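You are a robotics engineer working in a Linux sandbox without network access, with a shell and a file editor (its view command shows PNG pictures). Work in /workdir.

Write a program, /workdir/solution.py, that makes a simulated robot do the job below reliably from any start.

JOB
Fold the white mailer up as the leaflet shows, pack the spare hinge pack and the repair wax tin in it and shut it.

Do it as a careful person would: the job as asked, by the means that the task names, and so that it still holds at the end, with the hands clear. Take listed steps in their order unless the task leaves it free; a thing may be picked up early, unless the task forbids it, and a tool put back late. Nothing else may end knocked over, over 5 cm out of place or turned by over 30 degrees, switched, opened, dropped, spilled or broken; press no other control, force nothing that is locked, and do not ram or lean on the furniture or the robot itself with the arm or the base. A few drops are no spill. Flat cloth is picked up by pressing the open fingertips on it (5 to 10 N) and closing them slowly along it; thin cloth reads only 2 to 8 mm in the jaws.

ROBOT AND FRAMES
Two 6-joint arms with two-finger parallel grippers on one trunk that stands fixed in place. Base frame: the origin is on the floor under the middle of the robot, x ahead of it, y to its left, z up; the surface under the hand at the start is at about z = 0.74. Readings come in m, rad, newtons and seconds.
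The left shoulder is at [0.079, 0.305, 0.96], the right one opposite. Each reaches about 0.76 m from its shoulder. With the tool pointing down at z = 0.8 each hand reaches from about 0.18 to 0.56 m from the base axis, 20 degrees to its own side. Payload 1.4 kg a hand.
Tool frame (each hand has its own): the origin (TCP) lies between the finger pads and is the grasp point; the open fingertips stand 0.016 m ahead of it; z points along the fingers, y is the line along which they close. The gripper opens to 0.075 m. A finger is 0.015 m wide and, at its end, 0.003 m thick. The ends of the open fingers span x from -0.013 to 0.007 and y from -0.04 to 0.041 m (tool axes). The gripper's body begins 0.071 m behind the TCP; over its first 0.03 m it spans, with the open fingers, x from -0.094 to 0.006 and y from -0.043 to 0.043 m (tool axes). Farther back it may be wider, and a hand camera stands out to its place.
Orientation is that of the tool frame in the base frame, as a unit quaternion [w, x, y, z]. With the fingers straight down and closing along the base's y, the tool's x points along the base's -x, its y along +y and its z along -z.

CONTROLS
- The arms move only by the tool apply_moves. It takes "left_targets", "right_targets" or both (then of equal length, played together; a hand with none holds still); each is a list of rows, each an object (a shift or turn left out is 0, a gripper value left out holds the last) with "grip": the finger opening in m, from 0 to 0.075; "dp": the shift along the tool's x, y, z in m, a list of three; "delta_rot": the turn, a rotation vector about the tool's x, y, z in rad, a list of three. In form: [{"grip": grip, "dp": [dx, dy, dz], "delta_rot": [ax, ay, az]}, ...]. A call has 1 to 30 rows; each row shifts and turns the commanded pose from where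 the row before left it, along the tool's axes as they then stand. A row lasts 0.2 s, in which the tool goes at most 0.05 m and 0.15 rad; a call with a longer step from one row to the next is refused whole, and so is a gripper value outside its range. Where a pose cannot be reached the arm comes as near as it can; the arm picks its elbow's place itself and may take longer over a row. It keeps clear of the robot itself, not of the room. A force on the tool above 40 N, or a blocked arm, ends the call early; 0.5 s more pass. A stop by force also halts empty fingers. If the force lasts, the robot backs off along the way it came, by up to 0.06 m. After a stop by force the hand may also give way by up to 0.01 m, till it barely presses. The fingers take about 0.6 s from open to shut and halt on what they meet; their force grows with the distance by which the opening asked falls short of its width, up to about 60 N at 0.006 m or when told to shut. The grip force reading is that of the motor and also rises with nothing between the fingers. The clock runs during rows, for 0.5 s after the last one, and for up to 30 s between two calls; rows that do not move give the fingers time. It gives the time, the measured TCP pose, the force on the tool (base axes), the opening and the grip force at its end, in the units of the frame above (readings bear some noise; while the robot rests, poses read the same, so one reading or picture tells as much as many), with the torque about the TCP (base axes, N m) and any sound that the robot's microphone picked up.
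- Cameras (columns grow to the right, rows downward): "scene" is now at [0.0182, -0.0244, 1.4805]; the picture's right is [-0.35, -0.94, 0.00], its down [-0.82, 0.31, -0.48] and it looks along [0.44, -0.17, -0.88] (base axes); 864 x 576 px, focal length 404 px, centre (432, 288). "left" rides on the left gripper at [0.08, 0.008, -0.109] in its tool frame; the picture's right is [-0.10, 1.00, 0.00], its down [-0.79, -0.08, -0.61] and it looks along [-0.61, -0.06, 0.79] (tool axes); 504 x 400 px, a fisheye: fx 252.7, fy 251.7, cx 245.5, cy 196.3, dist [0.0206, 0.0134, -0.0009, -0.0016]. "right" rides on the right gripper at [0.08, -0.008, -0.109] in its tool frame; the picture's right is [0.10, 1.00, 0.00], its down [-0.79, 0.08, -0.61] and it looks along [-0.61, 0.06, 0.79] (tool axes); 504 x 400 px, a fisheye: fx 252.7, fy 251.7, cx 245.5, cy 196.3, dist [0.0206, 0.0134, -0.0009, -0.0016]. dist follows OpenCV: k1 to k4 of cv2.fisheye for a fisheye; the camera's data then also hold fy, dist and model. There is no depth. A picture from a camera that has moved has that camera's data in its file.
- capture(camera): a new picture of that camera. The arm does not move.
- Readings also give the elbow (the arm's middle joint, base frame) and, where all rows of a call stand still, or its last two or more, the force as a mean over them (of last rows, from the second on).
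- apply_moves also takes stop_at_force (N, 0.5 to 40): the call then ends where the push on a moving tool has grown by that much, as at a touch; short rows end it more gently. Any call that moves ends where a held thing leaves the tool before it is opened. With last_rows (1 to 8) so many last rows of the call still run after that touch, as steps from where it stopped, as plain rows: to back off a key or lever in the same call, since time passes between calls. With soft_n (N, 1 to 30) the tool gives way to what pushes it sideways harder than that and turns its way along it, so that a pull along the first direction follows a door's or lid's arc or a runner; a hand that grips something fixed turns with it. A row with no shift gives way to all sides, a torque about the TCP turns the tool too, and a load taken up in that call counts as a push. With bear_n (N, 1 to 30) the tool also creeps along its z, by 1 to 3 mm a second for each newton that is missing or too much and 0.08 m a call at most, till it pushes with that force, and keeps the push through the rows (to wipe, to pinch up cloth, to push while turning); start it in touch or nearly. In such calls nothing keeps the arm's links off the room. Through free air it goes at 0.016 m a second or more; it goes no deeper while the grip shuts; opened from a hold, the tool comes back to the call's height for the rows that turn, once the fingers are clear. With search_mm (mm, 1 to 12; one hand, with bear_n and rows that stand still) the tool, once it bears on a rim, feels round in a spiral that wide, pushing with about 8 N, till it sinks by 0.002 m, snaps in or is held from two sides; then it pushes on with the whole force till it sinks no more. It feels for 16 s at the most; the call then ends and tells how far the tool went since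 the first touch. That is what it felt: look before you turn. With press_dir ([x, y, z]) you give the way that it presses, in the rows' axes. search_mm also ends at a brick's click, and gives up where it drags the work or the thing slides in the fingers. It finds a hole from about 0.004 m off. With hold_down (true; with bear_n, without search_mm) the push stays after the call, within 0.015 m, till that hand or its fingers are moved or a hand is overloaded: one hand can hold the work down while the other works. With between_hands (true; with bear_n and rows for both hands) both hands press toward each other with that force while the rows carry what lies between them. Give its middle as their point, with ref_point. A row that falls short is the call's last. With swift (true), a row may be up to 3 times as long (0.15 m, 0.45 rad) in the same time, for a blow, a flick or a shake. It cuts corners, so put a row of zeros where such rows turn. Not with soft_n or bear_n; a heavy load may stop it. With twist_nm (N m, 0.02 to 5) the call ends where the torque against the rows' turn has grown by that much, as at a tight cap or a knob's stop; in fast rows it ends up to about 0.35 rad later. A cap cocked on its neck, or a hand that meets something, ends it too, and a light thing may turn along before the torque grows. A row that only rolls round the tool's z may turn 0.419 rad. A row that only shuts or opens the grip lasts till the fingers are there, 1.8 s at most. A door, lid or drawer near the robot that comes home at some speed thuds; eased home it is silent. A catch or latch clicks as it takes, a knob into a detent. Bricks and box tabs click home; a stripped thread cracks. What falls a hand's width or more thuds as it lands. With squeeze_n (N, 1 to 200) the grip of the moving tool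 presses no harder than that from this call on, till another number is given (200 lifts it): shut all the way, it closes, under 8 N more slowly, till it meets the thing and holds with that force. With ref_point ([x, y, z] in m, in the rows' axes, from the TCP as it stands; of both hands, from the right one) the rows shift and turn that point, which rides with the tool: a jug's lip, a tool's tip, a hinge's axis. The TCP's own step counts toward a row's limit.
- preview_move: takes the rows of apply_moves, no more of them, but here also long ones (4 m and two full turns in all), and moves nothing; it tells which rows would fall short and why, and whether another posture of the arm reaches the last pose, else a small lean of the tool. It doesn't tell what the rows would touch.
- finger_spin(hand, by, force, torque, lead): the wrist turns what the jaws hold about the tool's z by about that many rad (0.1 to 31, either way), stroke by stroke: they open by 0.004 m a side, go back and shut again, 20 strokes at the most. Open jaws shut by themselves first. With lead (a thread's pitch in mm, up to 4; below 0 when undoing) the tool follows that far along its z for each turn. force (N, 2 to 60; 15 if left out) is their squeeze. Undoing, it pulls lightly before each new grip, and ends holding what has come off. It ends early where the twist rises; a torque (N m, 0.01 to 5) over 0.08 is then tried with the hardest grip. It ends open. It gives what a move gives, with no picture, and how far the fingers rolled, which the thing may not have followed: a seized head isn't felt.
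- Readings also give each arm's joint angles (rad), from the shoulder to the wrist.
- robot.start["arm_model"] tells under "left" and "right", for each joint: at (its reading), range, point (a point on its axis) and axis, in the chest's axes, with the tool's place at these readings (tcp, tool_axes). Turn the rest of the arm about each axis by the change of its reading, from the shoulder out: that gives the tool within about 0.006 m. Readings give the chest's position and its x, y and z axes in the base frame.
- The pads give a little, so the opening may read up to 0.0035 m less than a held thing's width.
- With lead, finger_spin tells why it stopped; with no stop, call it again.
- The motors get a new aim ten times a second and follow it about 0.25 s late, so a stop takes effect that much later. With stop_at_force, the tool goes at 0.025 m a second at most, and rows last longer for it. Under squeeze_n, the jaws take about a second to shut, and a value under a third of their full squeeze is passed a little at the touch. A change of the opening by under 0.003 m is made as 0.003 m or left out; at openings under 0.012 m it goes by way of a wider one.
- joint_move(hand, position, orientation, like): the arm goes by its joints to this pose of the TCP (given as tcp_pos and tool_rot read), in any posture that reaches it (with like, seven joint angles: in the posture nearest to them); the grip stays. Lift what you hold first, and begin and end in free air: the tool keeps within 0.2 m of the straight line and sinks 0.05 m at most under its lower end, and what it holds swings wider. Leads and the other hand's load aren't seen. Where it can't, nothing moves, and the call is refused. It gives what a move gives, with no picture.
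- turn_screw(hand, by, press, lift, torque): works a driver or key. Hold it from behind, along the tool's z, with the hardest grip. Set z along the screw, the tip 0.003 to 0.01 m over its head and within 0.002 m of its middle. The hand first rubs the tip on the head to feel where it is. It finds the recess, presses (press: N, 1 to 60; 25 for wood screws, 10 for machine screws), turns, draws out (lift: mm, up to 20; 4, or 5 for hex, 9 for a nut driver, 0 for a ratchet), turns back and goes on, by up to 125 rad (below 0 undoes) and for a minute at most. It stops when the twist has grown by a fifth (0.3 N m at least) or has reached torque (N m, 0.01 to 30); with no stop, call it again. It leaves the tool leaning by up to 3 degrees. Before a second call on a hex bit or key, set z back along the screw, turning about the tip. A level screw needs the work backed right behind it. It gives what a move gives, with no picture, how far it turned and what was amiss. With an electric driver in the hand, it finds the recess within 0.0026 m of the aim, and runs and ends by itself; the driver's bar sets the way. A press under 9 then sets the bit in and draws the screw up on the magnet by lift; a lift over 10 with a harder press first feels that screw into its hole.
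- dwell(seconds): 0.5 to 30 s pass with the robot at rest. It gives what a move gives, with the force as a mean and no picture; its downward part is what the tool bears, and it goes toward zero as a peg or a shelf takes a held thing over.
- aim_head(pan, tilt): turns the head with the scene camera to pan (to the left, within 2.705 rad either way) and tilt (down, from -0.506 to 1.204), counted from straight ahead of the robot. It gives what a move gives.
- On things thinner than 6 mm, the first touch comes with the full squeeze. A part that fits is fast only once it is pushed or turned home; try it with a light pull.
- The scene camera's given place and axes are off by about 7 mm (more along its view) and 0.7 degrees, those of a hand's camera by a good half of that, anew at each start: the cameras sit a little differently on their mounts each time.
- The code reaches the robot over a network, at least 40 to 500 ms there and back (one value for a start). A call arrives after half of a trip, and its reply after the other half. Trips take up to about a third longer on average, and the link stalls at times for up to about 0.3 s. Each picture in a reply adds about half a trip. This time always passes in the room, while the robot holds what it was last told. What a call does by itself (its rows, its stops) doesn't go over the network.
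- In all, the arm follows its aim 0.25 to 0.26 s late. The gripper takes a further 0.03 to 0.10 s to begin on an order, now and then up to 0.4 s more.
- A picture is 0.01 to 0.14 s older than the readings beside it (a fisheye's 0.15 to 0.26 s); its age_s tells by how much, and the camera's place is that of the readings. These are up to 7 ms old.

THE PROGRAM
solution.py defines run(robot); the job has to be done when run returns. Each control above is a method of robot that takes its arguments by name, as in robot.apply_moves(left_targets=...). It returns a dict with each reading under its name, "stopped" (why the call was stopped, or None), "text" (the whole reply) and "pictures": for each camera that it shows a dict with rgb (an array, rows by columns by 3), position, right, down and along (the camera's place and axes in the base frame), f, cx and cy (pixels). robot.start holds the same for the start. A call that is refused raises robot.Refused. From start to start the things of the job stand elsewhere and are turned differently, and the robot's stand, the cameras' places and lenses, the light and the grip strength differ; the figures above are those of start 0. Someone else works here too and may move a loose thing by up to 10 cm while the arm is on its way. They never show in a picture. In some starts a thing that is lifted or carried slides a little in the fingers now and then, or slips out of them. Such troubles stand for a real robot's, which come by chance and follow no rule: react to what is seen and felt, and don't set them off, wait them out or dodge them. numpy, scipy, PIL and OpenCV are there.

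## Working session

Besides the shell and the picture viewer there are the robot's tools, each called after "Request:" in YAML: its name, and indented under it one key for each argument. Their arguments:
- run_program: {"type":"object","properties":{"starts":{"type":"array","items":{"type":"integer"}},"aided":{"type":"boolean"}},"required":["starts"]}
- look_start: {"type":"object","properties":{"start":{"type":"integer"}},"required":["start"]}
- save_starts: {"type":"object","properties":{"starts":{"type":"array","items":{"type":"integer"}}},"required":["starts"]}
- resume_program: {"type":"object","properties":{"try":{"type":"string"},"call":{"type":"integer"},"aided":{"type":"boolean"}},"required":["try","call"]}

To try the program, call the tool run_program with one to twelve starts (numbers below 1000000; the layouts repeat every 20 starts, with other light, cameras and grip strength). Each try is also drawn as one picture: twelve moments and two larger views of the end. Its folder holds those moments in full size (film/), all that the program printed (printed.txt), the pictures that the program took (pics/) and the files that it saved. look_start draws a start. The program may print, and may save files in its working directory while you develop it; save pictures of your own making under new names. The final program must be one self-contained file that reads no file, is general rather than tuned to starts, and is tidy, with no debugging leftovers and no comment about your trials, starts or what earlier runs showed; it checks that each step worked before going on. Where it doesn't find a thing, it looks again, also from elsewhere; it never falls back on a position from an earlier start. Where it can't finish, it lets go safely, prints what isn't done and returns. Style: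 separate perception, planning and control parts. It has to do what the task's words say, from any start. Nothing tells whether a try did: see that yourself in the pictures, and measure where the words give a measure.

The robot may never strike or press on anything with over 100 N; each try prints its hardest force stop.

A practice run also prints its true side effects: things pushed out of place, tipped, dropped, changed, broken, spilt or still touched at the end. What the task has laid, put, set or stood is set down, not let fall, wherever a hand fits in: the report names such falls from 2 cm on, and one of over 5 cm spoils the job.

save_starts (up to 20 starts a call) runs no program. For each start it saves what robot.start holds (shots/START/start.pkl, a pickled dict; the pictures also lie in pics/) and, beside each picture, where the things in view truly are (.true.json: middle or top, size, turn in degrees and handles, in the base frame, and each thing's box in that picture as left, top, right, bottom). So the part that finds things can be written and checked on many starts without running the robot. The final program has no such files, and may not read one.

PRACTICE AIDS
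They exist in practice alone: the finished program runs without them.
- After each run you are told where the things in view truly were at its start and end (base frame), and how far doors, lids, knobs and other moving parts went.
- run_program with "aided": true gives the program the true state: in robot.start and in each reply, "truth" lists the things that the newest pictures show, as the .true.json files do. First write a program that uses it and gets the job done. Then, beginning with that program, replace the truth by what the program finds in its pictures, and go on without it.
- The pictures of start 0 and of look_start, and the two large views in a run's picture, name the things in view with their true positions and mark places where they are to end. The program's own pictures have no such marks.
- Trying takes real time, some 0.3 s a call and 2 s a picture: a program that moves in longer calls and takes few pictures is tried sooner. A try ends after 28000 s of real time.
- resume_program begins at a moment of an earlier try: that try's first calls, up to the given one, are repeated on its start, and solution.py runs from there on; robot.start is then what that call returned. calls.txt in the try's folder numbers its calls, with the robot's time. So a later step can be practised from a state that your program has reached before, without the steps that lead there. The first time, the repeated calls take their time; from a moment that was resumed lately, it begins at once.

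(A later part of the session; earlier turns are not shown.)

```bash
cd /workdir; cat src/a_geometry.py src/b_arm.py src/c_mailer.py
```

```text
"""Fold a roll-end mailer from its flat blank, pack two things in it and shut it.

Parts: geometry, arm model, mailer model, perception, control, planning, job.
Lengths are in metres, except on the mailer itself, where they are in millimetres.
"""
import re
from dataclasses import dataclass, field, replace

import cv2
import numpy as np
from scipy.ndimage import gaussian_filter, map_coordinates

BENCH = 0.74
SIDES = {"right": 1, "left": -1}
OTHER = {"right": "left", "left": "right"}


class Trouble(Exception):
    """A step could not be done."""


# ------------------------------------------------------------------ geometry

def unit(v):
    v = np.asarray(v, float)
    return v / np.linalg.norm(v, axis=-1, keepdims=True)


def turn(vector):
    """Rotation matrix of a rotation vector."""
    return cv2.Rodrigues(np.asarray(vector, float))[0]


def turn_vector(rotation):
    skew = (rotation - rotation.T)[[2, 0, 1], [1, 2, 0]] / 2
    if np.trace(rotation) > 2.99:
        return skew
    return cv2.Rodrigues(np.ascontiguousarray(rotation))[0].ravel()


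def pose(rotation=np.eye(3), place=(0, 0, 0)):
    m = np.eye(4)
    m[:3, :3], m[:3, 3] = rotation, place
    return m


def inverse(m):
    return pose(m[:3, :3].T, -m[:3, :3].T @ m[:3, 3])


def carry(m, points):
    return np.asarray(points) @ m[:3, :3].T + m[:3, 3]


def nudge(six):
    """Pose from a shift and a rotation vector."""
    return pose(turn(six[3:6]), six[:3])


def difference(a, b):
    """The shift and rotation vector, in a's axes, that lead from a to b."""
    step = inverse(a) @ b
    return np.r_[step[:3, 3], turn_vector(step[:3, :3])]


def on_bench(x, y, yaw):
    return pose(turn([0, 0, yaw]), [x, y, BENCH])


def yaw_of(m):
    return np.arctan2(m[1, 0], m[0, 0])


def wrap(angle, period=2 * np.pi):
    return (angle + period / 2) % period - period / 2


def axes(z, x):
    """Rotation whose z axis is z and whose x axis is as near to x as it can be."""
    z = unit(z)
    y = unit(np.cross(z, x))
    return np.column_stack([np.cross(y, z), y, z])


def from_quaternion(q):
    q = unit(q) * (1 if q[0] >= 0 else -1)
    return turn(q[1:] * 2 / np.sinc(np.arccos(min(q[0], 1)) / np.pi))


def cos(degrees):
    return np.cos(np.radians(degrees))


def sin(degrees):
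    return np.sin(np.radians(degrees))


def slopes(function, x, step=1e-5):
    """Value of a function and its derivatives, one per last index."""
    value = function(x)
    return value, np.stack([(function(x + step * e) - value) / step for e in np.eye(len(x))], -1)


# ----------------------------------------------------------------- arm model

TIP = np.array([-0.003, 0, 0.016])
JOINT_LOW = np.array([-2.58, -1.536, 0.035, -1.536, 0.035, -2.059])
JOINT_HIGH = np.array([3.0, 2.059, 3.054, 1.536, 3.107, 2.059])
BACKLASH = np.array([2.9, 1.5, 0, 1.6, 2.3, 2.6]) * 1e-3
SAG = np.array([0, 3.1, -2.0, 12.8, 21, -5]) * 1e-3
FLIP = np.diag([-1.0, 1.0, -1.0])


class Arm:
    """Kinematics of one arm, with the errors between its readings and its true pose.

    errors holds six joint offsets, the shoulder's displacement and the hand camera's.
    """
    USUAL = np.r_[np.zeros(10), -0.012, np.zeros(7)]
    SPREAD = np.r_[0.008, 0.005, 0.008, 0.055, 0.03, 0.04,
                   0.018, 0.012, 0.005, 0.003, 0.005, 0.012,
                   0.003, 0.003, 0.007, 0.005, 0.005, 0.005]

    def __init__(self, name):
        self.sign = SIDES[name]
        self.shoulder = np.array([0.06, -0.3 * self.sign, 0.96])
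        self.errors = self.USUAL.copy()

    def links(self, q):
        """Tool pose, and a point on each joint's axis with that axis."""
        s, quarter = self.sign, np.pi / 2
        upper = pose(turn([0, 0, s * q[0]]), self.shoulder) @ pose(turn([0, q[1], 0]), [0.02, 0, 0])
        fore = upper @ pose(turn([0, q[2] - quarter, 0]), [0, 0, 0.264])
        wrist = fore @ pose(turn([0, q[3] - quarter, 0]), [0.245, 0, 0.06])
        hand = wrist @ pose(turn([-s * (q[4] - quarter), 0, 0]), [0, 0, -0.074])
        tool = hand @ pose(turn([0, 0, -s * q[5]])) @ pose(FLIP, [-0.044, 0, -0.166])
        points = np.array([self.shoulder] + [m[:3, 3] for m in (upper, fore, wrist, hand, hand)])
        pitch = upper[:3, 1]
        return tool, points, np.array([[0, 0, s], pitch, pitch, pitch, -s * wrist[:3, 0], -s * hand[:3, 2]])

    def tool(self, q):
        return self.links(q)[0]

    def joints(self, tool):
        """Joint angles for a tool pose, or None beyond the arm's length."""
        s, rotation = self.sign, tool[:3, :3] @ FLIP
        hand = tool[:3, 3] + rotation @ [0.044, 0, 0.166] - self.shoulder
        heading = np.arctan2(hand[1], hand[0])
        m = turn([0, 0, -heading]) @ rotation
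        pitch = np.arctan2(m[0, 2], m[2, 2])
        out, up = np.hypot(*hand[:2]) - 0.02 + 0.074 * np.sin(pitch), hand[2] + 0.074 * np.cos(pitch)
        upper, fore = 0.264, np.hypot(0.245, 0.06)
        cosine = (out ** 2 + up ** 2 - upper ** 2 - fore ** 2) / (2 * upper * fore)
        if abs(cosine) > 0.985:
            return None
        bend = np.arccos(cosine)
        lift = np.arctan2(out, up) - np.arctan2(fore * np.sin(bend), upper + fore * np.cos(bend))
        elbow = bend + np.arctan2(0.06, 0.245)
        return np.array([s * heading, lift, elbow, pitch - lift - elbow + np.pi,
                         np.pi / 2 + s * np.arcsin(np.clip(m[1, 2], -1, 1)), -s * np.arctan2(m[1, 0], m[1, 1])])

    def levers(self, q, at):
        """How the tool's point 'at' moves with each joint (6 x 3)."""
        tool, points, directions = self.links(q)
        return np.cross(directions, carry(tool, at) - points)

    def weight_torques(self, q):
        return -10 * self.levers(q, [-0.03, 0, -0.13])[:, 2]

    def shoulder_error(self, errors):
        return pose(place=self.shoulder) @ nudge(errors[6:12]) @ pose(place=-self.shoulder)

    def true_tool(self, q, ways=0, errors=None):
        """Where the tool truly is at readings q, which the joints came to in the given ways."""
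        errors = self.errors if errors is None else errors
        return self.shoulder_error(errors) @ self.tool(q + errors[:6] - BACKLASH * ways + SAG * self.weight_torques(q))

    def readings_for(self, tool, margin=0.02):
        """The joint readings at which the tool is truly at this pose, or None if there are none."""
        q = self.joints(inverse(self.shoulder_error(self.errors)) @ tool)
        if q is None:
            return None
        q = q - self.errors[:6] - SAG * self.weight_torques(q)
        return q if np.all((q > JOINT_LOW + margin) & (q < JOINT_HIGH - margin)) else None


# -------------------------------------------------------------- mailer model

CARD = 3.0
BLANK_MIDDLE = np.array([0, 0.055, 0])


@dataclass
class Panel:
    """A panel of the flat blank: its crease lies 'crease' along the way 'out' from the base's middle.

    corners runs anticlockwise; cuts lists the free edges, with the card on their left.
    """
    parent: str
    out: tuple
    crease: float
    corners: list
    cuts: list

    def flipped(self, x, y, parent):
        def flip(points):
            return [(x * a, y * b) for a, b in points][::x * y]
        return Panel(parent, (x * self.out[0], y * self.out[1]), self.crease,
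                     flip(self.corners), [flip(cut) for cut in self.cuts])


def blank_panels():
    def box(x0, y0, x1, y1):
        return [(x0, y0), (x1, y0), (x1, y1), (x0, y1)]

    slots = [cut for x in (-102.3, 102.3) for y in (-35, 35)
             for cut in ([(x - 2.2, y - 13), (x - 2.2, y + 13)], [(x + 2.2, y + 13), (x + 2.2, y - 13)])]
    tuck = [(92.6, 262), (92.6, 297), (87.7, 312.6), (73, 319.7), (-73, 319.7), (-87.7, 312.6), (-92.6, 297), (-92.6, 262)]
    wing = [(99, 134), (116, 140.6), (128, 150.7), (141, 167.3), (153.5, 189.3), (153.5, 235), (99, 254.4)]
    ear = [(107, 70.3), (165, 70.3), (168.1, 74), (168.1, 114), (143.5, 127.6), (107, 130.4)]
    inner = [(180, -64.1), (244.3, -61.4), (244.3, 61.4), (180, 64.1)]
    panels = {
        "base": Panel("", (0, 0), 0, box(-108.3, -66.4, 108.3, 66.4), slots),
        "front": Panel("base", (0, -1), 66.4, box(-106, -132.4, 106, -66.4),
                       [[(-105, -132.4), (-12, -132.4)], [(12, -132.4), (105, -132.4)]]),
        "back": Panel("base", (0, 1), 66.4, box(-106, 66.4, 106, 131.4), []),
        "lid": Panel("back", (0, 1), 131.4, box(-98, 131.4, 98, 260.8), []),
        "tuck": Panel("lid", (0, 1), 260.8, tuck, [tuck]),
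    }
    for side, s in SIDES.items():
        panels[side + " wing"] = Panel("", (1, 0), 97, wing, [wing[1:]]).flipped(s, 1, "lid")
        for wall, w in (("front", -1), ("back", 1)):
            panels[f"{side} {wall} ear"] = Panel("", (1, 0), 104.8, ear, [ear[2:]]).flipped(s, w, wall)
        panels[side + " outer"] = Panel("", (1, 0), 108.3, box(108.3, -68.4, 173.3, 68.4), []).flipped(s, 1, "base")
        panels[side + " top"] = Panel("", (1, 0), 173.3, box(173.3, -64, 180, 64), []).flipped(s, 1, side + " outer")
        cuts = [inner[:2] + [(244.3, -51)], [(244.3, -20), (244.3, 20)], [(244.3, 51)] + inner[2:]]
        panels[side + " inner"] = Panel("", (1, 0), 180, inner, cuts).flipped(s, 1, side + " top")
    return panels


PANELS = blank_panels()


def panel_poses(angles):
    """What each panel's fold (degrees, by name) does to its flat coordinates (mm)."""
    poses = {"base": np.eye(4)}
    for name, panel in PANELS.items():
        if panel.parent:
            x, y = panel.out
            rotation = turn(np.radians(angles.get(name, 0)) * np.array([y, -x, 0]))
            pivot = np.array([x * panel.crease, y * panel.crease, CARD / 2])
            poses[name] = poses[panel.parent] @ pose(rotation, pivot - rotation @ pivot)
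    return poses


def cut_samples(panel, step=5):
    """Points along a panel's free edges, each with the way out of the card."""
    points, outward = [], []
    for cut in panel.cuts:
        for a, b in zip(np.array(cut[:-1], float), np.array(cut[1:], float)):
            count = max(1, int(np.linalg.norm(b - a) / step))
            along = unit(b - a)
            points += [[*(a + (b - a) * (i + 0.5) / count), CARD] for i in range(count)]
            outward += [[along[1], -along[0], 0]] * count
    return np.reshape(points, (-1, 3)), np.reshape(outward, (-1, 3))


def flat_edges():
    """Points of the flat blank's outline (m), each with its two neighbours: along the edge and outside."""
    points, outward = (np.vstack(part) for part in zip(*map(cut_samples, PANELS.values())))
    return np.stack([points, points + np.cross([0, 0, 1], outward), points + outward]) / 1000


OUTLINE = flat_edges()
```

```bash
cd /workdir; cat src/d_perception.py
```

```text
# ---------------------------------------------------------------- perception

class Picture:
    """A camera's picture with its lens; 'place' is the camera's pose."""

    def __init__(self, shot):
        self.rgb = np.asarray(shot["rgb"])
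        self.place = pose(axes(shot["along"], shot["right"]), shot["position"])
        self.focal = np.array([shot["f"], shot.get("fy", shot["f"])])
        self.centre = np.array([shot["cx"], shot["cy"]])
        self.fisheye = shot["dist"] if shot.get("model") == "fisheye" else None
        # White card stands out best from wood and from its own brown cut edges in blue.
        self.blue = gaussian_filter(self.rgb[..., 2].astype(float), 0.7) + 25

    def pixels(self, points, place=None):
        p = carry(inverse(self.place if place is None else place), points)
        if self.fisheye is None:
            return self.centre + self.focal * p[..., :2] / np.maximum(p[..., 2:], 1e-3)
        radius = np.linalg.norm(p[..., :2], axis=-1, keepdims=True) + 1e-12
        angle = np.arctan2(radius, p[..., 2:])
        bent = angle * np.polyval([*self.fisheye[::-1], 1], np.minimum(angle, 1.6) ** 2)
        return self.centre + self.focal * p[..., :2] * bent / radius

    def shows(self, pixels):
        inside = np.all((pixels > 4) & (pixels < np.array(self.blue.shape[::-1]) - 5), axis=-1)
        return inside if self.fisheye is None else inside & (np.linalg.norm(pixels - self.centre, axis=-1) < 265)

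    def sample(self, pixels):
        return map_coordinates(self.blue, [pixels[..., 1], pixels[..., 0]], order=1, mode="nearest")

    def tint(self):
        """The light's colour, judged from the bright, nearly grey parts of the picture."""
        rgb = self.rgb[::3, ::3].reshape(-1, 3).astype(float) + 1
        grey = rgb[(rgb.min(axis=1) > 0.72 * rgb.max(axis=1)) & (rgb.max(axis=1) < 250) & (rgb.min(axis=1) > 70)]
        return np.median(grey / grey.mean(axis=1, keepdims=True), axis=0) if len(grey) > 200 else np.ones(3)

    def from_above(self, xs, ys, height):
        """The picture as it would lie on a level plane; rows follow xs and columns ys."""
        x, y = np.meshgrid(xs, ys, indexing="ij")
        pixels = self.pixels(np.stack([x, y, np.full_like(x, height)], -1)).astype(np.float32)
        return cv2.remap(cv2.GaussianBlur(self.rgb, (0, 0), 0.6), pixels, None, cv2.INTER_LINEAR)


def edge_normals(pixels):
    """Outward unit normals of projected edges, and how many pixels a millimetre along them takes."""
    along = pixels[1] - pixels[0]
    normals = unit(along[:, ::-1] * [1, -1] + 1e-12)
    normals *= np.where(np.sum(normals * (pixels[2] - pixels[0]), axis=1) < 0, -1, 1)[:, None]
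    return normals, np.linalg.norm(along, axis=1)


def nearest_steps(picture, pixels, normals, width):
    """How far along each normal the picture steps from bright to dark, and how surely."""
    offsets = np.arange(-3 * width - 2, 3 * width + 2.1, 0.5)
    level = picture.sample(pixels[:, None] + offsets[:, None] * normals[:, None])
    inner, outer, offsets = level[:, :-4], level[:, 4:], offsets[2:-2]
    step = np.clip(np.log(inner / outer) - 0.08, 0, 0.5) * (inner - outer) / np.percentile(picture.blue[::4, ::4], 90)
    weight = np.abs(step) ** 1.5 * np.exp(-0.5 * (offsets / width) ** 2)
    total = weight.sum(axis=1)
    return weight @ offsets / (total + 1e-9), total / (total + 0.02) * picture.shows(pixels)


@dataclass
class Fit:
    values: np.ndarray
    information: np.ndarray
    matched: np.ndarray


def fit_edges(picture, project, spread, widths):
    """Find the values, near zero, for which project(values) lays a model's edges on the picture's."""
    values, prior = np.zeros(len(spread)), np.diag(np.asarray(spread, float) ** -2)
    for width in widths:
        pixels, moves = slopes(project, values)
        normals, scale = edge_normals(pixels)
        found, trust = nearest_steps(picture, pixels[0], normals, width)
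        rows = np.einsum("ni,nij->nj", normals, moves[0])
        left = found
        for _ in range(4):
            weight = trust * np.minimum(1, scale / 0.8) / (1 + (left / (0.7 * width)) ** 2) / width ** 2
            information = rows.T @ (weight[:, None] * rows) + prior
            change = np.linalg.solve(information, rows.T @ (weight * found) - prior @ values)
            left = found - rows @ change
        values = values + change
    return Fit(values, information, (trust > 0.3) & (np.abs(left) < 1))


def search_blank(picture):
    """Rough pose of the flat blank: the place and turn at which its outline meets the most edges."""
    cell, half = 0.004, 72
    xs, ys = np.arange(-0.15, 0.95, cell), np.arange(-0.75, 0.75, cell)
    level = np.log(picture.from_above(xs, ys, BENCH)[..., 2].astype(np.float32) + 25)
    gradient = np.dstack(np.gradient(gaussian_filter(level, 1.0)))
    gradient /= np.linalg.norm(gradient, axis=2, keepdims=True) + 0.03
    gradient = cv2.GaussianBlur(gradient, (0, 0), 1.0)
    best = (-np.inf, None)
    for yaw in np.radians(np.arange(0, 360, 2.5)):
        points = (OUTLINE - BLANK_MIDDLE) @ turn([0, 0, yaw]).T
        rows, columns = np.round(points[0, :, :2] / cell + half).astype(int).T
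        template = np.zeros((2 * half + 1, 2 * half + 1, 2), np.float32)
        np.add.at(template, (rows, columns), unit(points[0] - points[2])[:, :2])
        _, score, _, (column, row) = cv2.minMaxLoc(cv2.matchTemplate(gradient, template, cv2.TM_CCORR))
        if score > best[0]:
            best = (score, on_bench(xs[row + half], ys[column + half], yaw) @ pose(place=-BLANK_MIDDLE))
    return best[1]


def camera_over_blank(picture, guess, widths):
    """A camera's pose in the flat blank's frame, with the fit that gave it."""
    fit = fit_edges(picture, lambda v: picture.pixels(OUTLINE, guess @ nudge(v)), [0.015] * 3 + [0.08] * 3, widths)
    return guess @ nudge(fit.values), fit


def locate_blank(picture):
    """The flat blank's pose on the bench and the head camera's true pose, or None if it isn't seen."""
    rough = search_blank(picture)
    camera, fit = camera_over_blank(picture, inverse(rough) @ picture.place, (5, 3.5, 2.5, 1.5, 1, 1))
    if fit.matched.mean() < 0.5:
        return None
    middle = carry(picture.place @ inverse(camera), BLANK_MIDDLE)
    yaw = yaw_of(picture.place @ inverse(camera))
    blank = on_bench(*middle[:2], yaw) @ pose(place=-BLANK_MIDDLE)
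    return blank, blank @ camera


@dataclass
class HandView:
    """A hand camera's picture of the flat blank, with the arm's state."""
    picture: Picture
    q: np.ndarray
    ways: np.ndarray


def calibrate_arm(arm, views, blank):
    """Set the arm's errors so that they explain where its camera truly was. Returns the views used."""
    def camera(view, errors):
        mount = inverse(arm.tool(view.q)) @ view.picture.place @ nudge(errors[12:])
        return inverse(blank) @ arm.true_tool(view.q, view.ways, errors) @ mount

    floor = np.diag([5e-4] * 3 + [1.2e-3] * 3) ** 2
    prior = np.diag(Arm.SPREAD ** -2)
    for widths in ((14, 10, 7, 5, 3.5, 2.5, 1.5, 1), (4, 2.5, 1.5, 1, 1)):
        seen = [(view, *camera_over_blank(view.picture, camera(view, arm.errors), widths)) for view in views]
        seen = [(view, found, np.linalg.inv(0.1 * np.linalg.inv(fit.information) + floor))
                for view, found, fit in seen if fit.matched.sum() > 50]
        agreeing = 0
        for tolerance in (3000, 300, 60, 30):
            system, pull, agreeing = prior, prior @ (Arm.USUAL - arm.errors), 0
            for view, found, weight in seen:
                off, rows = slopes(lambda e: difference(found, camera(view, e)), arm.errors)
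                cost = off @ weight @ off
                agreeing += cost < 60
                weight = weight / (1 + cost / tolerance)
                system, pull = system + rows.T @ weight @ rows, pull - rows.T @ weight @ off
            arm.errors = arm.errors + np.linalg.solve(system, pull)
    return agreeing


@dataclass
class Thing:
    """A thing to be packed: its size (m), its colour's channel and how much that stands out."""
    name: str
    hand: str
    size: tuple
    channel: int
    contrast: float


PACK = Thing("spare hinge pack", "left", (0.100, 0.052, 0.021), 2, 0.15)
TIN = Thing("repair wax tin", "right", (0.052, 0.052, 0.019), 0, 0.42)


def find_thing(picture, thing, floor=BENCH, near=None):
    """Pose of the middle of the thing's underside, x along its length, or None if it isn't wholly seen."""
    cell = 0.001
    low, high = ((0.12, -0.75), (0.85, 0.75)) if near is None else (near[:2] - 0.16, near[:2] + 0.16)
    xs, ys = (np.arange(a, b, cell) for a, b in zip(low, high))
    colour = picture.from_above(xs, ys, floor + thing.size[2] / 2).astype(np.float32)
    level = np.log(colour / picture.tint() + 12)
    excess = level[..., thing.channel] - np.delete(level, thing.channel, axis=2).max(axis=2)
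    mask = cv2.morphologyEx((excess > thing.contrast).astype(np.uint8), cv2.MORPH_OPEN, np.ones((3, 3)))
    # A label may cut the colour into pieces.
    count, blobs = cv2.connectedComponents(cv2.dilate(mask, np.ones((25, 25))))
    best = (0.05 * thing.contrast * np.prod(thing.size[:2]) / cell ** 2, None)
    for blob in range(1, count):
        inside = (blobs == blob) & (mask > 0)
        strength = np.clip(excess[inside] - 1.3 * thing.contrast, 0, None).sum()
        (column, row), (a, b), angle = cv2.minAreaRect(cv2.findNonZero(inside.astype(np.uint8)))
        spare = np.array([max(a, b), min(a, b)]) * cell - thing.size[:2]
        if strength > best[0] and np.all((spare > -0.008) & (spare < 0.035)):
            yaw = np.radians(90 - angle if a > b else -angle)
            best = strength, pose(turn([0, 0, yaw]), [xs[0] + row * cell, ys[0] + column * cell, floor])
    return best[1]
```

```bash
cd /workdir; cat src/e_control.py src/f_planning.py
```

```text
# ------------------------------------------------------------------- control

STIFFNESS = np.array([80, 80, 80, 10, 10, 10.0])
DROOP = np.array([0, -5, -3, -1, 0, 0]) * 1e-3
FRICTION = np.array([5.3, 4.5, 11, 17.5, 19, 15]) * 1e-3
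FRICTION_PER_LOAD = np.array([0, 6.0, 3.0, 5.0, 0, 0]) * 1e-3


@dataclass
class Aim:
    """Where the tool's point 'at' truly is to be, and with what force it is to push there.

    A free aim is reached by turning the joints evenly, any other one along a straight line.
    """
    point: np.ndarray
    rotation: np.ndarray
    at: np.ndarray = field(default_factory=TIP.copy)
    push: np.ndarray = field(default_factory=lambda: np.zeros(3))
    grip: float = None
    free: bool = False

    @property
    def tool(self):
        return pose(self.rotation, self.point - self.rotation @ self.at)

    def moved(self, shift, **changes):
        return replace(self, point=self.point + shift, **changes)


class Hand:
    """Turns aims into commands for one soft arm, leading each joint by its friction and its load."""

    def __init__(self, name, reading):
        self.name, self.arm = name, Arm(name)
        self.read(reading)
        self.at, self.grip = TIP, self.width
        self.start_afresh()

    def start_afresh(self):
        """Take the measured pose as the commanded one, as the robot does after a stop."""
        self.command = self.arm.tool(self.q)
        self.goal, self.turning_point = self.q.copy(), self.q.copy()
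        self.ways, self.trim, self.push = np.zeros(6), np.zeros(6), np.zeros(3)

    def read(self, reading):
        self.q = self.arm.joints(pose(from_quaternion(reading[self.name + "_tool_rot"]), reading[self.name + "_tcp_pos"]))
        self.width = reading[self.name + "_width"]

    def tool(self):
        return self.arm.true_tool(self.q, self.ways)

    def tip(self):
        return carry(self.tool(), self.at)

    def miss(self):
        """How far the working point is from where it was sent."""
        return self.tip() - carry(self.arm.true_tool(self.goal), self.at)

    def readings_for(self, aim):
        """Joint readings for an aim; the tool leans outward a little where the wrist is at its limit."""
        across = unit(np.cross(aim.point - self.arm.shoulder, [0, 0, 1]))
        for lean in np.arange(0, 0.25, 0.01):
            q = self.arm.readings_for(replace(aim, rotation=turn(across * lean) @ aim.rotation).tool, 0.04)
            if q is not None:
                return q
        raise Trouble(f"the {self.name} hand can't reach {np.round(aim.point, 3)}")

    def rows_needed(self, aim, pace):
        way = np.linalg.norm(aim.point - carry(self.arm.true_tool(self.goal), aim.at))
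        swing = np.abs(self.readings_for(aim) - self.goal).max()
        squeeze = 0 if aim.grip is None else abs(aim.grip - self.grip)
        press = np.linalg.norm(aim.push - self.push)
        return int(np.ceil(max(way / pace, swing / min(0.12, 6 * pace), squeeze / (2 * pace), press / 4, 0.5)))

    def lead(self, q):
        """The command that brings the joints to readings q."""
        moved = np.abs(q - self.turning_point) > 0.0015
        self.ways = np.where(moved, np.sign(q - self.turning_point), self.ways)
        self.turning_point = np.where(moved, q, self.turning_point)
        friction = FRICTION + BACKLASH + FRICTION_PER_LOAD * np.abs(self.arm.weight_torques(q))
        ahead = q + DROOP + self.trim + friction * self.ways + self.arm.levers(q, self.at) @ self.push / STIFFNESS
        return self.arm.tool(np.clip(ahead, JOINT_LOW + 0.005, JOINT_HIGH - 0.005))

    def commands(self, aim, count):
        """(commanded pose, grip) for each of count steps to the aim."""
        first, last = self.goal, self.readings_for(aim)
        start = self.arm.true_tool(first)
        origin, spin = carry(start, aim.at), turn_vector(start[:3, :3].T @ aim.rotation)
        push, grip, steps = self.push, self.grip, []
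        self.at = aim.at
        for u in np.arange(1, count + 1) / count:
            if aim.free:
                q = first + (last - first) * u
                self.trim = self.trim * (1 - u)
            else:
                between = replace(aim, point=origin + (aim.point - origin) * u, rotation=start[:3, :3] @ turn(spin * u))
                q = self.readings_for(between)
            self.push = push + (aim.push - push) * u
            self.grip = grip if aim.grip is None else grip + (aim.grip - grip) * u
            steps.append((self.lead(q), self.grip))
        self.goal = last
        return steps

    def correction(self):
        """A command that takes out what the joints still miss."""
        short = self.goal + BACKLASH * self.ways - self.q
        wrong = np.abs(short) > 0.002
        self.trim = self.trim + np.where(wrong & (np.sign(short) == self.ways), short, 0)
        self.ways = np.where(wrong, np.sign(short), self.ways)
        self.turning_point = self.goal.copy()
        return self.lead(self.goal), self.grip


class Body:
    """Both hands and the head."""

    def __init__(self, robot):
        self.robot = robot
        self.hands = {name: Hand(name, robot.start) for name in SIDES}

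    def call(self, control, **arguments):
        try:
            reply = getattr(self.robot, control)(**arguments)
        except self.robot.Refused as refusal:
            raise Trouble(f"{control} was refused: {refusal}") from refusal
        if "left_tcp_pos" in reply:
            for hand in self.hands.values():
                hand.read(reply)
        return reply

    def picture(self, camera):
        return Picture(self.call("capture", camera=camera)["pictures"][camera])

    def move(self, paths, pace=0.02, wait=0, **options):
        """Take each hand named in paths through its aims; pace is the longest step of one row."""
        paths = {name: path if isinstance(path, list) else [path] for name, path in paths.items()}
        steps = {name: [] for name in paths}
        for i in range(max(map(len, paths.values()))):
            aims = {name: path[min(i, len(path) - 1)] for name, path in paths.items()}
            count = max(self.hands[name].rows_needed(aim, pace) for name, aim in aims.items())
            for name, aim in aims.items():
                steps[name] += self.hands[name].commands(aim, count)
        self.send({name: s + s[-1:] * wait for name, s in steps.items()}, **options)

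    def settle(self, *names, within=0.001):
        """Bring hands that hang in free air exactly to their aims."""
        for _ in range(3):
            off = [name for name in names if np.linalg.norm(self.hands[name].miss()) > within]
            if off:
                self.send({name: [self.hands[name].correction()] * 2 for name in off})

    def rows(self, steps):
        """Cut the way through the commanded poses into rows that the robot takes."""
        rows, now = [], {name: self.hands[name].command for name in steps}
        for together in zip(*steps.values()):
            ways = {name: difference(now[name], tool) for name, (tool, _) in zip(steps, together)}
            parts = 1 + int(max(max(np.linalg.norm(w[:3]) / 0.048, np.linalg.norm(w[3:]) / 0.145) for w in ways.values()))
            rows += [{name: (now[name] @ nudge(ways[name] * (k + 1) / parts), grip)
                      for name, (_, grip) in zip(steps, together)} for k in range(parts)]
            now = {name: rows[-1][name][0] for name in steps}
        return rows

    def send(self, steps, carrying=False, **options):
        """Play the commanded poses. Card that slides out of the jaws doesn't end the move, unless it is carried."""
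        rows = self.rows(steps)
        while rows:
            targets = {name + "_targets": [] for name in steps}
            for row in rows[:30]:
                for name, (tool, grip) in row.items():
                    step = difference(self.hands[name].command, tool)
                    self.hands[name].command = tool
                    targets[name + "_targets"].append({"dp": step[:3].tolist(), "delta_rot": step[3:].tolist(),
                                                       "grip": float(np.clip(grip, 0, 0.075))})
            reply = self.call("apply_moves", **targets, **options)
            slipped = re.search(r"row (\d+).*left the tool", reply["stopped"] or "")
            if slipped and not carrying:
                for name in steps:
                    self.hands[name].command = self.hands[name].arm.tool(self.hands[name].q)
                rows = self.rows({name: [row[name] for row in rows[int(slipped[1]) - 1:]] for name in steps})
            elif reply["stopped"] or "out of reach" in reply["text"]:
                for name in steps:
                    self.hands[name].start_afresh()
                raise Trouble(f"a move was cut short: {reply['stopped'] or 'out of reach'}")
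            else:
                rows = rows[30:]


# ------------------------------------------------------------------ planning

WORK_PLACE = on_bench(0.355, 0, -np.pi / 2)
TURNING_SPOT = np.array([0.39, 0, BENCH])
GYRATION = 0.157
UP = np.array([0, 0, 1.0])
PARKED = (-0.9, 0, 1.9, 1.2, 1.57, 0)
LOOKOUTS = ((0.0, 0.9, 1.4, 1.3, 1.0, 1.1), (0.0, 0.3, 2.5, 0.1, 0.7, 1.7), (1.0, 0.9, 1.2, 1.3, 1.4, 0.5),
            (0.4, 0.5, 2.1, 1.1, 0.9, -1.7), (0.1, 0.8, 1.2, 1.0, 0.9, -1.3), (0.9, 0.3, 2.4, -0.1, 2.2, -1.0),
            (0.4, 0.1, 2.5, -0.2, 2.1, -0.2), (1.0, 0.7, 1.8, -0.1, 2.3, 1.4))


class Site:
    """Makes aims from millimetres and directions in the mailer's frame; the left side's are mirrored."""

    def __init__(self, mailer, side="right"):
        self.mailer, self.mirror = mailer, np.array([SIDES[side], 1, 1])

    def way(self, vector):
        return self.mailer[:3, :3] @ (self.mirror * vector)

    def point(self, millimetres):
        return self.mailer[:3, 3] + self.way(millimetres) / 1000

    def local(self, point):
        return carry(inverse(self.mailer), point) * self.mirror * 1000

    def aim(self, point, along, camera, push=(0, 0, 0), grip=None, finger=None, free=False):
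        """The fingertips point 'along' with the camera toward 'camera'.

        With 'finger', the point is the inner edge of the open fingertip that lies that way.
        """
        rotation, at = axes(self.way(along), self.way(camera)), TIP.copy()
        if finger is not None:
            at[1] = np.sign(rotation[:, 1] @ self.way(finger)) * grip / 2
        return Aim(self.point(point), rotation, at, self.way(push), grip, free)


def posture(arm, q, grip=0.0):
    tool = arm.true_tool(np.array(q))
    return Aim(carry(tool, TIP), tool[:3, :3], grip=grip, free=True)


def from_above(arm, point):
    """An aim for the shut fingers at a point, leaning outward as the reach demands, or None beyond the reach."""
    out = (point - arm.shoulder) * [1, 1, 0]
    lean, out = 200 * max(0, np.linalg.norm(out) - 0.45), unit(out)
    # At a great lean the camera must be beside the fingers, or it would meet the bench.
    aim = Aim(point, axes(out * sin(lean) - UP * cos(lean), -out if lean < 36 else np.cross(out, UP) * arm.sign), grip=0.0)
    return aim if all(arm.readings_for(aim.moved(UP * z).tool, 0.08) is not None for z in (0, 0.045)) else None


def edge_stroke(arm, blank, edge, outward, angle):
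    """Aims for a fingertip on the bench that draws an edge of the flat blank round, and the turn that they give.

    The stroke never leads away from the robot: pushed that way, the soft arm digs its fingers in.
    """
    middle, way = carry(blank, BLANK_MIDDLE), np.sign(angle)
    lever = np.cross(outward, edge - middle)[2]
    if way * lever < 0.1:
        return [], 0
    pivot = middle + np.cross(outward, UP) * GYRATION ** 2 / lever
    aims, reached = [], 0
    for swept in np.r_[-way * 0.045, np.linspace(0, angle, 2 + int(abs(angle) / 0.06))]:
        spin = turn(UP * swept)
        point, normal = pivot + spin @ (edge - pivot), spin @ outward
        heading, drift = unit(way * np.cross(UP, point - pivot)), pivot + spin @ (middle - pivot) - TURNING_SPOT
        aim, out = from_above(arm, point), (point - arm.shoulder) * [1, 1, 0]
        if (aim is None or point[0] < 0.27 or np.linalg.norm(out) > 0.62 or heading @ unit(out) > 0.1
                or np.linalg.norm(drift) > 0.09):
            break
        half_finger = np.abs(normal @ aim.rotation) @ [0.01, 0.003, 0]
        aims.append(aim.moved(normal * half_finger, push=2 * heading - 2 * UP))
        reached = abs(swept) if len(aims) > 1 else 0
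    return aims, reached


def plan_swing(arms, blank, angle):
    """The hand and the stroke that turn the flat blank by as much of the angle as can be done at once."""
    name = "left" if angle > 0 else "right"
    edges = [((220, 63), (0, 1)), ((225, -62), (0, -1)), ((93, 288), (1, 0)), ((153.5, 222), (1, 0)),
             ((168, -100), (1, 0)), ((130, -129), (0.08, -1)), ((155, 121), (0.49, 0.87)), ((135, 159), (0.79, -0.61))]
    sites = [Site(blank, side) for side in SIDES]
    aims, reached = max((edge_stroke(arms[name], blank, site.point((*edge, 0)), site.way((*outward, 0)), angle)
                         for edge, outward in edges for site in sites), key=lambda stroke: stroke[1])
    if not reached:
        raise Trouble("no edge of the flat mailer can be drawn round")
    return name, aims
```

```bash
cd /workdir; cat src/g_job.py; cat hx.py ex.py
```

```text
# ----------------------------------------------------------------------- job

class Job:
    def __init__(self, robot):
        self.body = Body(robot)
        self.hands = self.body.hands
        self.head = None
        self.mailer = None

    # Looking

    def park(self, *names):
        self.body.move({name: posture(self.hands[name].arm, PARKED, None) for name in names or SIDES}, pace=0.045)

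    def look(self):
        picture = self.body.picture("scene")
        if self.head is not None:
            picture.place = self.head
        return picture

    def find_blank(self):
        for _ in range(2):
            found = locate_blank(self.look())
            if found:
                self.mailer = found[0]
                return found[1]
            self.park()
        raise Trouble("the flat mailer isn't in sight")

    def survey(self):
        """Use the flat blank as a gauge for the head camera and for both arms."""
        for _ in range(3):
            self.head = self.find_blank()
            blank, good = self.mailer, True
            for name, hand in self.hands.items():
                views = []
                for q in LOOKOUTS:
                    self.body.move({name: posture(hand.arm, q)}, pace=0.045, wait=2)
                    views.append(HandView(self.body.picture(name), hand.q, hand.ways))
                self.park(name)
                good &= calibrate_arm(hand.arm, views, blank) >= 5
            self.find_blank()
            if good and np.abs(difference(blank, self.mailer)).max() < 0.004:
                return
        raise Trouble("the arms could not be gauged against the flat mailer")

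    def find(self, thing):
        for _ in range(2):
            found = find_thing(self.look(), thing)
            if found is not None:
                return found
            self.park()
        raise Trouble(f"the {thing.name} isn't in sight")

    # Making room

    def come_down(self, aims, hover=0.04):
        """Bring hands from free air to just above their aims."""
        self.body.move({name: aim.moved(UP * hover, free=True, push=np.zeros(3)) for name, aim in aims.items()}, pace=0.04)
        self.body.move({name: aim.moved(UP * 0.008, push=np.zeros(3)) for name, aim in aims.items()}, pace=0.012, wait=1)
        self.body.settle(*aims, within=0.002)

    def lift_off(self, *names, height=0.04):
        """Let hands that bear on something relax, first sideways and then upward, and raise them."""
        paths = {}
        for name in names:
            hand = self.hands[name]
            here = Aim(hand.tip(), hand.arm.true_tool(hand.goal)[:3, :3], hand.at, hand.push * UP)
            paths[name] = [here, here.moved(0, push=np.zeros(3)), here.moved(UP * height, push=np.zeros(3))]
        self.body.move(paths, pace=0.015)

    def slide(self, name, start, end, force):
        """Press a fingertip on something and draw it over the bench."""
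        hand, way = self.hands[name], unit(end - start)
        first, last = (from_above(hand.arm, point) for point in (start, end))
        if first is None or last is None:
            raise Trouble(f"{np.round(start, 3)} is out of reach")
        self.come_down({name: first})
        pull = force * (0.6 * way - UP)
        self.body.move({name: [first, first.moved(0, push=-UP * force), first.moved(0, push=pull),
                               last.moved(0, push=pull)]}, pace=0.012, wait=1)
        for _ in range(2):
            short = np.clip((end - hand.tip()) @ way, 0, 0.02)
            if short > 0.003:
                last = last.moved(way * short, push=pull)
                self.body.move({name: last}, pace=0.012, wait=1)
        self.lift_off(name)
        self.park(name)

    def swing_blank(self, angle):
        name, aims = plan_swing({name: hand.arm for name, hand in self.hands.items()}, self.mailer, angle)
        self.come_down({name: aims[0]})
        back = unit(aims[-2].point - aims[-1].point) * 0.008
        self.body.move({name: [aims[0].moved(0, push=-2 * UP)] + aims[1:]}, pace=0.012, wait=1)
        self.body.move({name: aims[-1].moved(back, push=np.zeros(3))}, pace=0.01)
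        self.lift_off(name)
        self.park(name)

    def set_aside(self, thing):
        """Slide a thing out of the blank's way, to where its hand can take it later."""
        spot = np.array([0.41, -0.43 * SIDES[thing.hand], BENCH])
        for _ in range(4):
            place = self.find(thing)[:3, 3]
            if np.abs(place - spot).max() < 0.035:
                return
            self.slide(thing.hand, place + UP * thing.size[2], spot + UP * thing.size[2], 5)
        raise Trouble(f"the {thing.name} could not be moved aside")

    def square_blank(self):
        """Slide and turn the flat blank until it lies before the robot with its lid pointing away."""
        for _ in range(30):
            self.find_blank()
            middle, angle = carry(self.mailer, BLANK_MIDDLE), wrap(yaw_of(WORK_PLACE) - yaw_of(self.mailer))
            straight = abs(angle) < 0.05
            spot = carry(WORK_PLACE, BLANK_MIDDLE) if abs(angle) < 0.3 else TURNING_SPOT
            if np.linalg.norm(middle - spot) > (0.009 if straight else 0.022):
                self.slide("right" if middle[1] < 0 else "left", middle + UP * CARD / 1000, spot + UP * CARD / 1000, 14)
            elif not straight:
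                self.swing_blank(angle)
            else:
                return
        raise Trouble("the flat mailer could not be brought into place")

    def prepare(self):
        self.body.call("aim_head", pan=0, tilt=1.1)
        self.park()
        self.survey()
        first = self.mailer
        for thing in (PACK, TIN):
            self.set_aside(thing)
        self.square_blank()
        if np.linalg.norm(carry(first, BLANK_MIDDLE) - carry(self.mailer, BLANK_MIDDLE)) > 0.1:
            self.survey()

"""dev harness: truth, logs, checkpoints"""
import pickle, sys, traceback, time, os
import lib
from lib import *
np.set_printoptions(precision=3,suppress=True,linewidth=220)
S=dict(n=0,truth={},log=[],shots=0,save=False,job=None)
_call=Body.call
def call(self,control,**kw):
    r=_call(self,control,**kw); S['n']+=1
    if 'truth' in r and control=='capture': S['truth'].update({t['name'].replace('white mailer ',''):dict(t,n=S['n']) for t in r['truth']})
    if control=='capture':
        S['shot']=d=r['pictures'][kw['camera']]
        if S['save']: save(f"{S['n']:03d}{kw['camera'][0]}")
    if 'left_tcp_pos' in r:
        S['last']=r
        for l in r['text'].split('\n'):
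            if l.strip() and not l.startswith(('time_s','left_','right_','chest','head pan','left joints allow','right joints allow')): print('  !',S['n'],l[:300])
    return r
Body.call=call
def save(name):
    j=S['job']; d=dict(S['shot'],truth=dict(S['truth']),n=S['n'],head=j.head,mailer=j.mailer,hands=pickle.dumps(j.hands),angles=dict(getattr(j,'angles',{})))
    pickle.dump(d,open(name+'.pkl','wb'))
SHORT={'front wall':'F','back wall':'B','lid':'L','tuck flap':'T'}
for s in ('left','right'):
    for k,v in (('front ear','fe'),('back ear','be'),('outer wall','o'),('wall top','t'),('inner wall','i'),('lid wing','w')): SHORT[s+' '+k]=s[0]+v
def angles(): return ' '.join(f"{v}={S['truth'][k]['now']:.0f}{'' if S['truth'][k]['n']>=S['n']-2 else '?'}" for k,v in SHORT.items() if k in S['truth'] and abs(S['truth'][k]['now'])>1.5)
def st(job,tag='',cap=True,name=None,cam='scene',only=None):
    if cap: job.body.picture(cam)
    if name: save(name)
    m=S['truth'].get('white mailer'); site=Site(job.mailer); o=''
    for h,hand in job.hands.items():
        if np.abs(hand.goal-PARKED).max()>0.2 and only in (None,h): o+=f" {h[0].upper()}{np.round(site.local(hand.tip())).astype(int).tolist()}m{np.round(job.mailer[:3,:3].T@hand.miss()*1000).astype(int).tolist()}".replace(', ',',')+(f'w{hand.width*1000:.1f}' if hand.grip>0 or hand.width>.001 else '')
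    print(S['n'],tag,o,'|',angles() if cap else '',(f"@{m['centre'][0]*1000:.0f},{m['centre'][1]*1000:.0f},{m['centre'][2]*1000:.0f},{m['yaw']:.0f}"+(f" tilt{m['tilt']}" if m.get('tilt') else '')) if m and cap else '')
def ckpt(job,name):
    r=job.body.robot; job.body.robot=None; pickle.dump((job,S['n'],S['truth']),open(f'ck_{name}.pkl','wb')); job.body.robot=r; print('CKPT',name,S['n'])
def load(robot,run,name):
    job,S['n'],S['truth']=pickle.load(open(f'/workdir/runs/{run}/ck_{name}.pkl','rb')); job.body.robot=robot; S['job']=job; return job
def new(robot):
    S['job']=Job(robot); return S['job']
def guard(f):
    def run(robot):
        try: f(robot)
        except Trouble as e: print('TROUBLE',S['n'],e,[x.name+':'+str(x.lineno) for x in traceback.extract_tb(e.__traceback__)][1:-1])
        except Exception: traceback.print_exc(file=sys.stdout)
        print(' '*3000)
    return run
def trace(job):
    m=Body.send
    def send(self,steps,**k):
        try: m(self,steps,**k)
        finally:
            st(job,'  mv%d'%len(next(iter(steps.values()))),cap=False); print('        F',*[h[0]+str(np.round(job.mailer[:3,:3].T@S['last'][h+'_wrist_force']).astype(int)) for h in steps])
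    Body.send=send
from hx import *
Z=np.array([0,0,1.0]); X=np.array([1.0,0,0]); Y=np.array([0,1.0,0])
def arc(crease,out,r,a,off=0):
    out=np.array(out,float)
    return np.array(crease,float)+r*(out*cos(a)+Z*sin(a))+off*(out*sin(a)-Z*cos(a))
def hold(job,name,pt,f=9):
    site=Site(job.mailer,name); a=from_above(job.hands[name].arm,site.point(pt))
    job.come_down({name:a}); job.body.move({name:[a,a.moved(0,push=-f*UP)]},pace=0.012)
def go(job,name,aims,tag='',pace=0.01,pic=None,cap=True,wait=1):
    job.body.move({name:aims},pace=pace,wait=wait); st(job,tag,cap=cap,name=pic)
import body
def lean(toward_x=0,toward_y=0):
    "fingers point down and by these degrees toward +x / +y"
    return unit([np.tan(np.radians(toward_x)),np.tan(np.radians(toward_y)),-1])
def hold(job,name,pt,f=12,along=lean(-20,5),cam=(0.4,-1,0)):
    site=Site(job.mailer,name); a=site.aim(pt,along,cam,grip=0)
    job.come_down({name:a}); job.body.move({name:[a,a.moved(0,push=-f*UP)]},pace=0.012)
def clear(job):
    Sp=[body.spheres(h,job.hands[h].tool(),job.hands[h].width) for h in SIDES]
    return f"gap{body.gap(*Sp)*1000:.0f} plate{min(map(body.plate_gap,Sp))*1000:.0f}"
def F(job,h='right'): return np.round(job.mailer[:3,:3].T@S['last'][h+'_wrist_force'],1)
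def go(job,name,aims,tag='',pace=0.01,pic=None,cap=True,wait=1):
    job.body.move({name:aims},pace=pace,wait=wait); st(job,f'{tag} F{F(job,name).tolist()}'.replace(', ',','),cap=cap,name=pic,only=name)
def crease_torque(job,h,point):
    r=S['last']; Rm=job.mailer[:3,:3].T
    return np.round(Rm@(np.array(r[h+'_ft_torque'])+np.cross(np.array(r[h+'_tcp_pos'])-Site(job.mailer).point(point),r[h+'_wrist_force'])),2)
def PP(name,**ang): return panel_poses({k.replace('_',' '):v for k,v in ang.items()})[name]
def ride(site,M,p,along,cam,**k): return site.aim(carry(M,np.array(p,float)),M[:3,:3]@np.array(along,float),M[:3,:3]@np.array(cam,float),**k)
def chk(job,h,aims,other=None,tag=''):
    o=[]
    for a in aims:
        q=job.hands[h].arm.readings_for(a.tool,0.0)
        if q is None: o.append('--'); continue
        Sp=body.spheres(h,a.tool,a.grip or 0); m=np.minimum(q-JOINT_LOW,JOINT_HIGH-q)
        o.append(f"q{m.argmin()+1}:{m.min():.2f}/p{body.plate_gap(Sp)*1000:.0f}/f{body.floor_gap(Sp)*1000:.0f}"+(f"/g{body.gap(Sp,body.spheres(OTHER[h],other.tool))*1000:.0f}" if other else ''))
    print(tag,*o)
def offline():
    class R: pass
    job,_,_=pickle.load(open('/workdir/runs/024_start11/ck_flat.pkl','rb')); job.mailer=WORK_PLACE
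    for h in SIDES: job.hands[h].arm.errors=Arm.USUAL.copy()
    return job

def poly_dist(P,corners):
    "distance of points (n,3; panel flat mm) to the card"
    c=np.array(corners,float); a=c; b=np.roll(c,-1,0); d=b-a
    t=np.clip(((P[:,None,:2]-a)*d).sum(-1)/(d*d).sum(-1),0,1)
    e=np.linalg.norm(P[:,None,:2]-a-t[...,None]*d,axis=-1).min(1)
    inside=np.array([cv2.pointPolygonTest(c.astype(np.float32),(float(x),float(y)),False)>0 for x,y in P[:,:2]])
    e=np.where(inside,0,e); z=np.maximum(np.abs(P[:,2]-1.5)-1.5,0)
    return np.hypot(e,z)
ABB={n:(''.join(w[0] for w in n.split()) if ' ' in n else n[0].upper()) for n in PANELS}; ABB['base']='O'
def pgaps(mailer,Sp,ang,lim=12):
    P=carry(inverse(mailer),Sp[:,:3])*1000; o={}
    for n,M in panel_poses(ang).items():
        d=poly_dist(carry(inverse(M),P),PANELS[n].corners)-Sp[:,3]*1000
        if d.min()<lim: o[ABB[n]]=(int(round(d.min())),int(d.argmin()))
    return o
def chk2(job,h,items,other=None,tag='',lim=10):
    "items: (label, aim, angles)"
    print(tag)
    for lab,a,ang in items:
        q=job.hands[h].arm.readings_for(a.tool,0.0)
        if q is None:
            q=job.hands[h].arm.joints(a.tool); print('  ',lab,'--',None if q is None else np.round(q,2)); continue
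        Sp=body.spheres(h,a.tool,a.grip or 0); m=np.minimum(q-JOINT_LOW,JOINT_HIGH-q)
        g=pgaps(job.mailer,Sp,ang,lim)
        print('  ',lab,f"q{m.argmin()+1}:{m.min():.2f} p{body.plate_gap(Sp)*1000:.0f} f{body.floor_gap(Sp[Sp[:,3]>.0075])*1000:.0f}"+(f" g{body.gap(Sp,body.spheres(OTHER[h],other.tool,other.grip or 0))*1000:.0f}" if other else ''),' '.join(f'{k}{v[0]}:{body.NAMES[v[1]]}' for k,v in g.items()),np.round(q,1).tolist())
```

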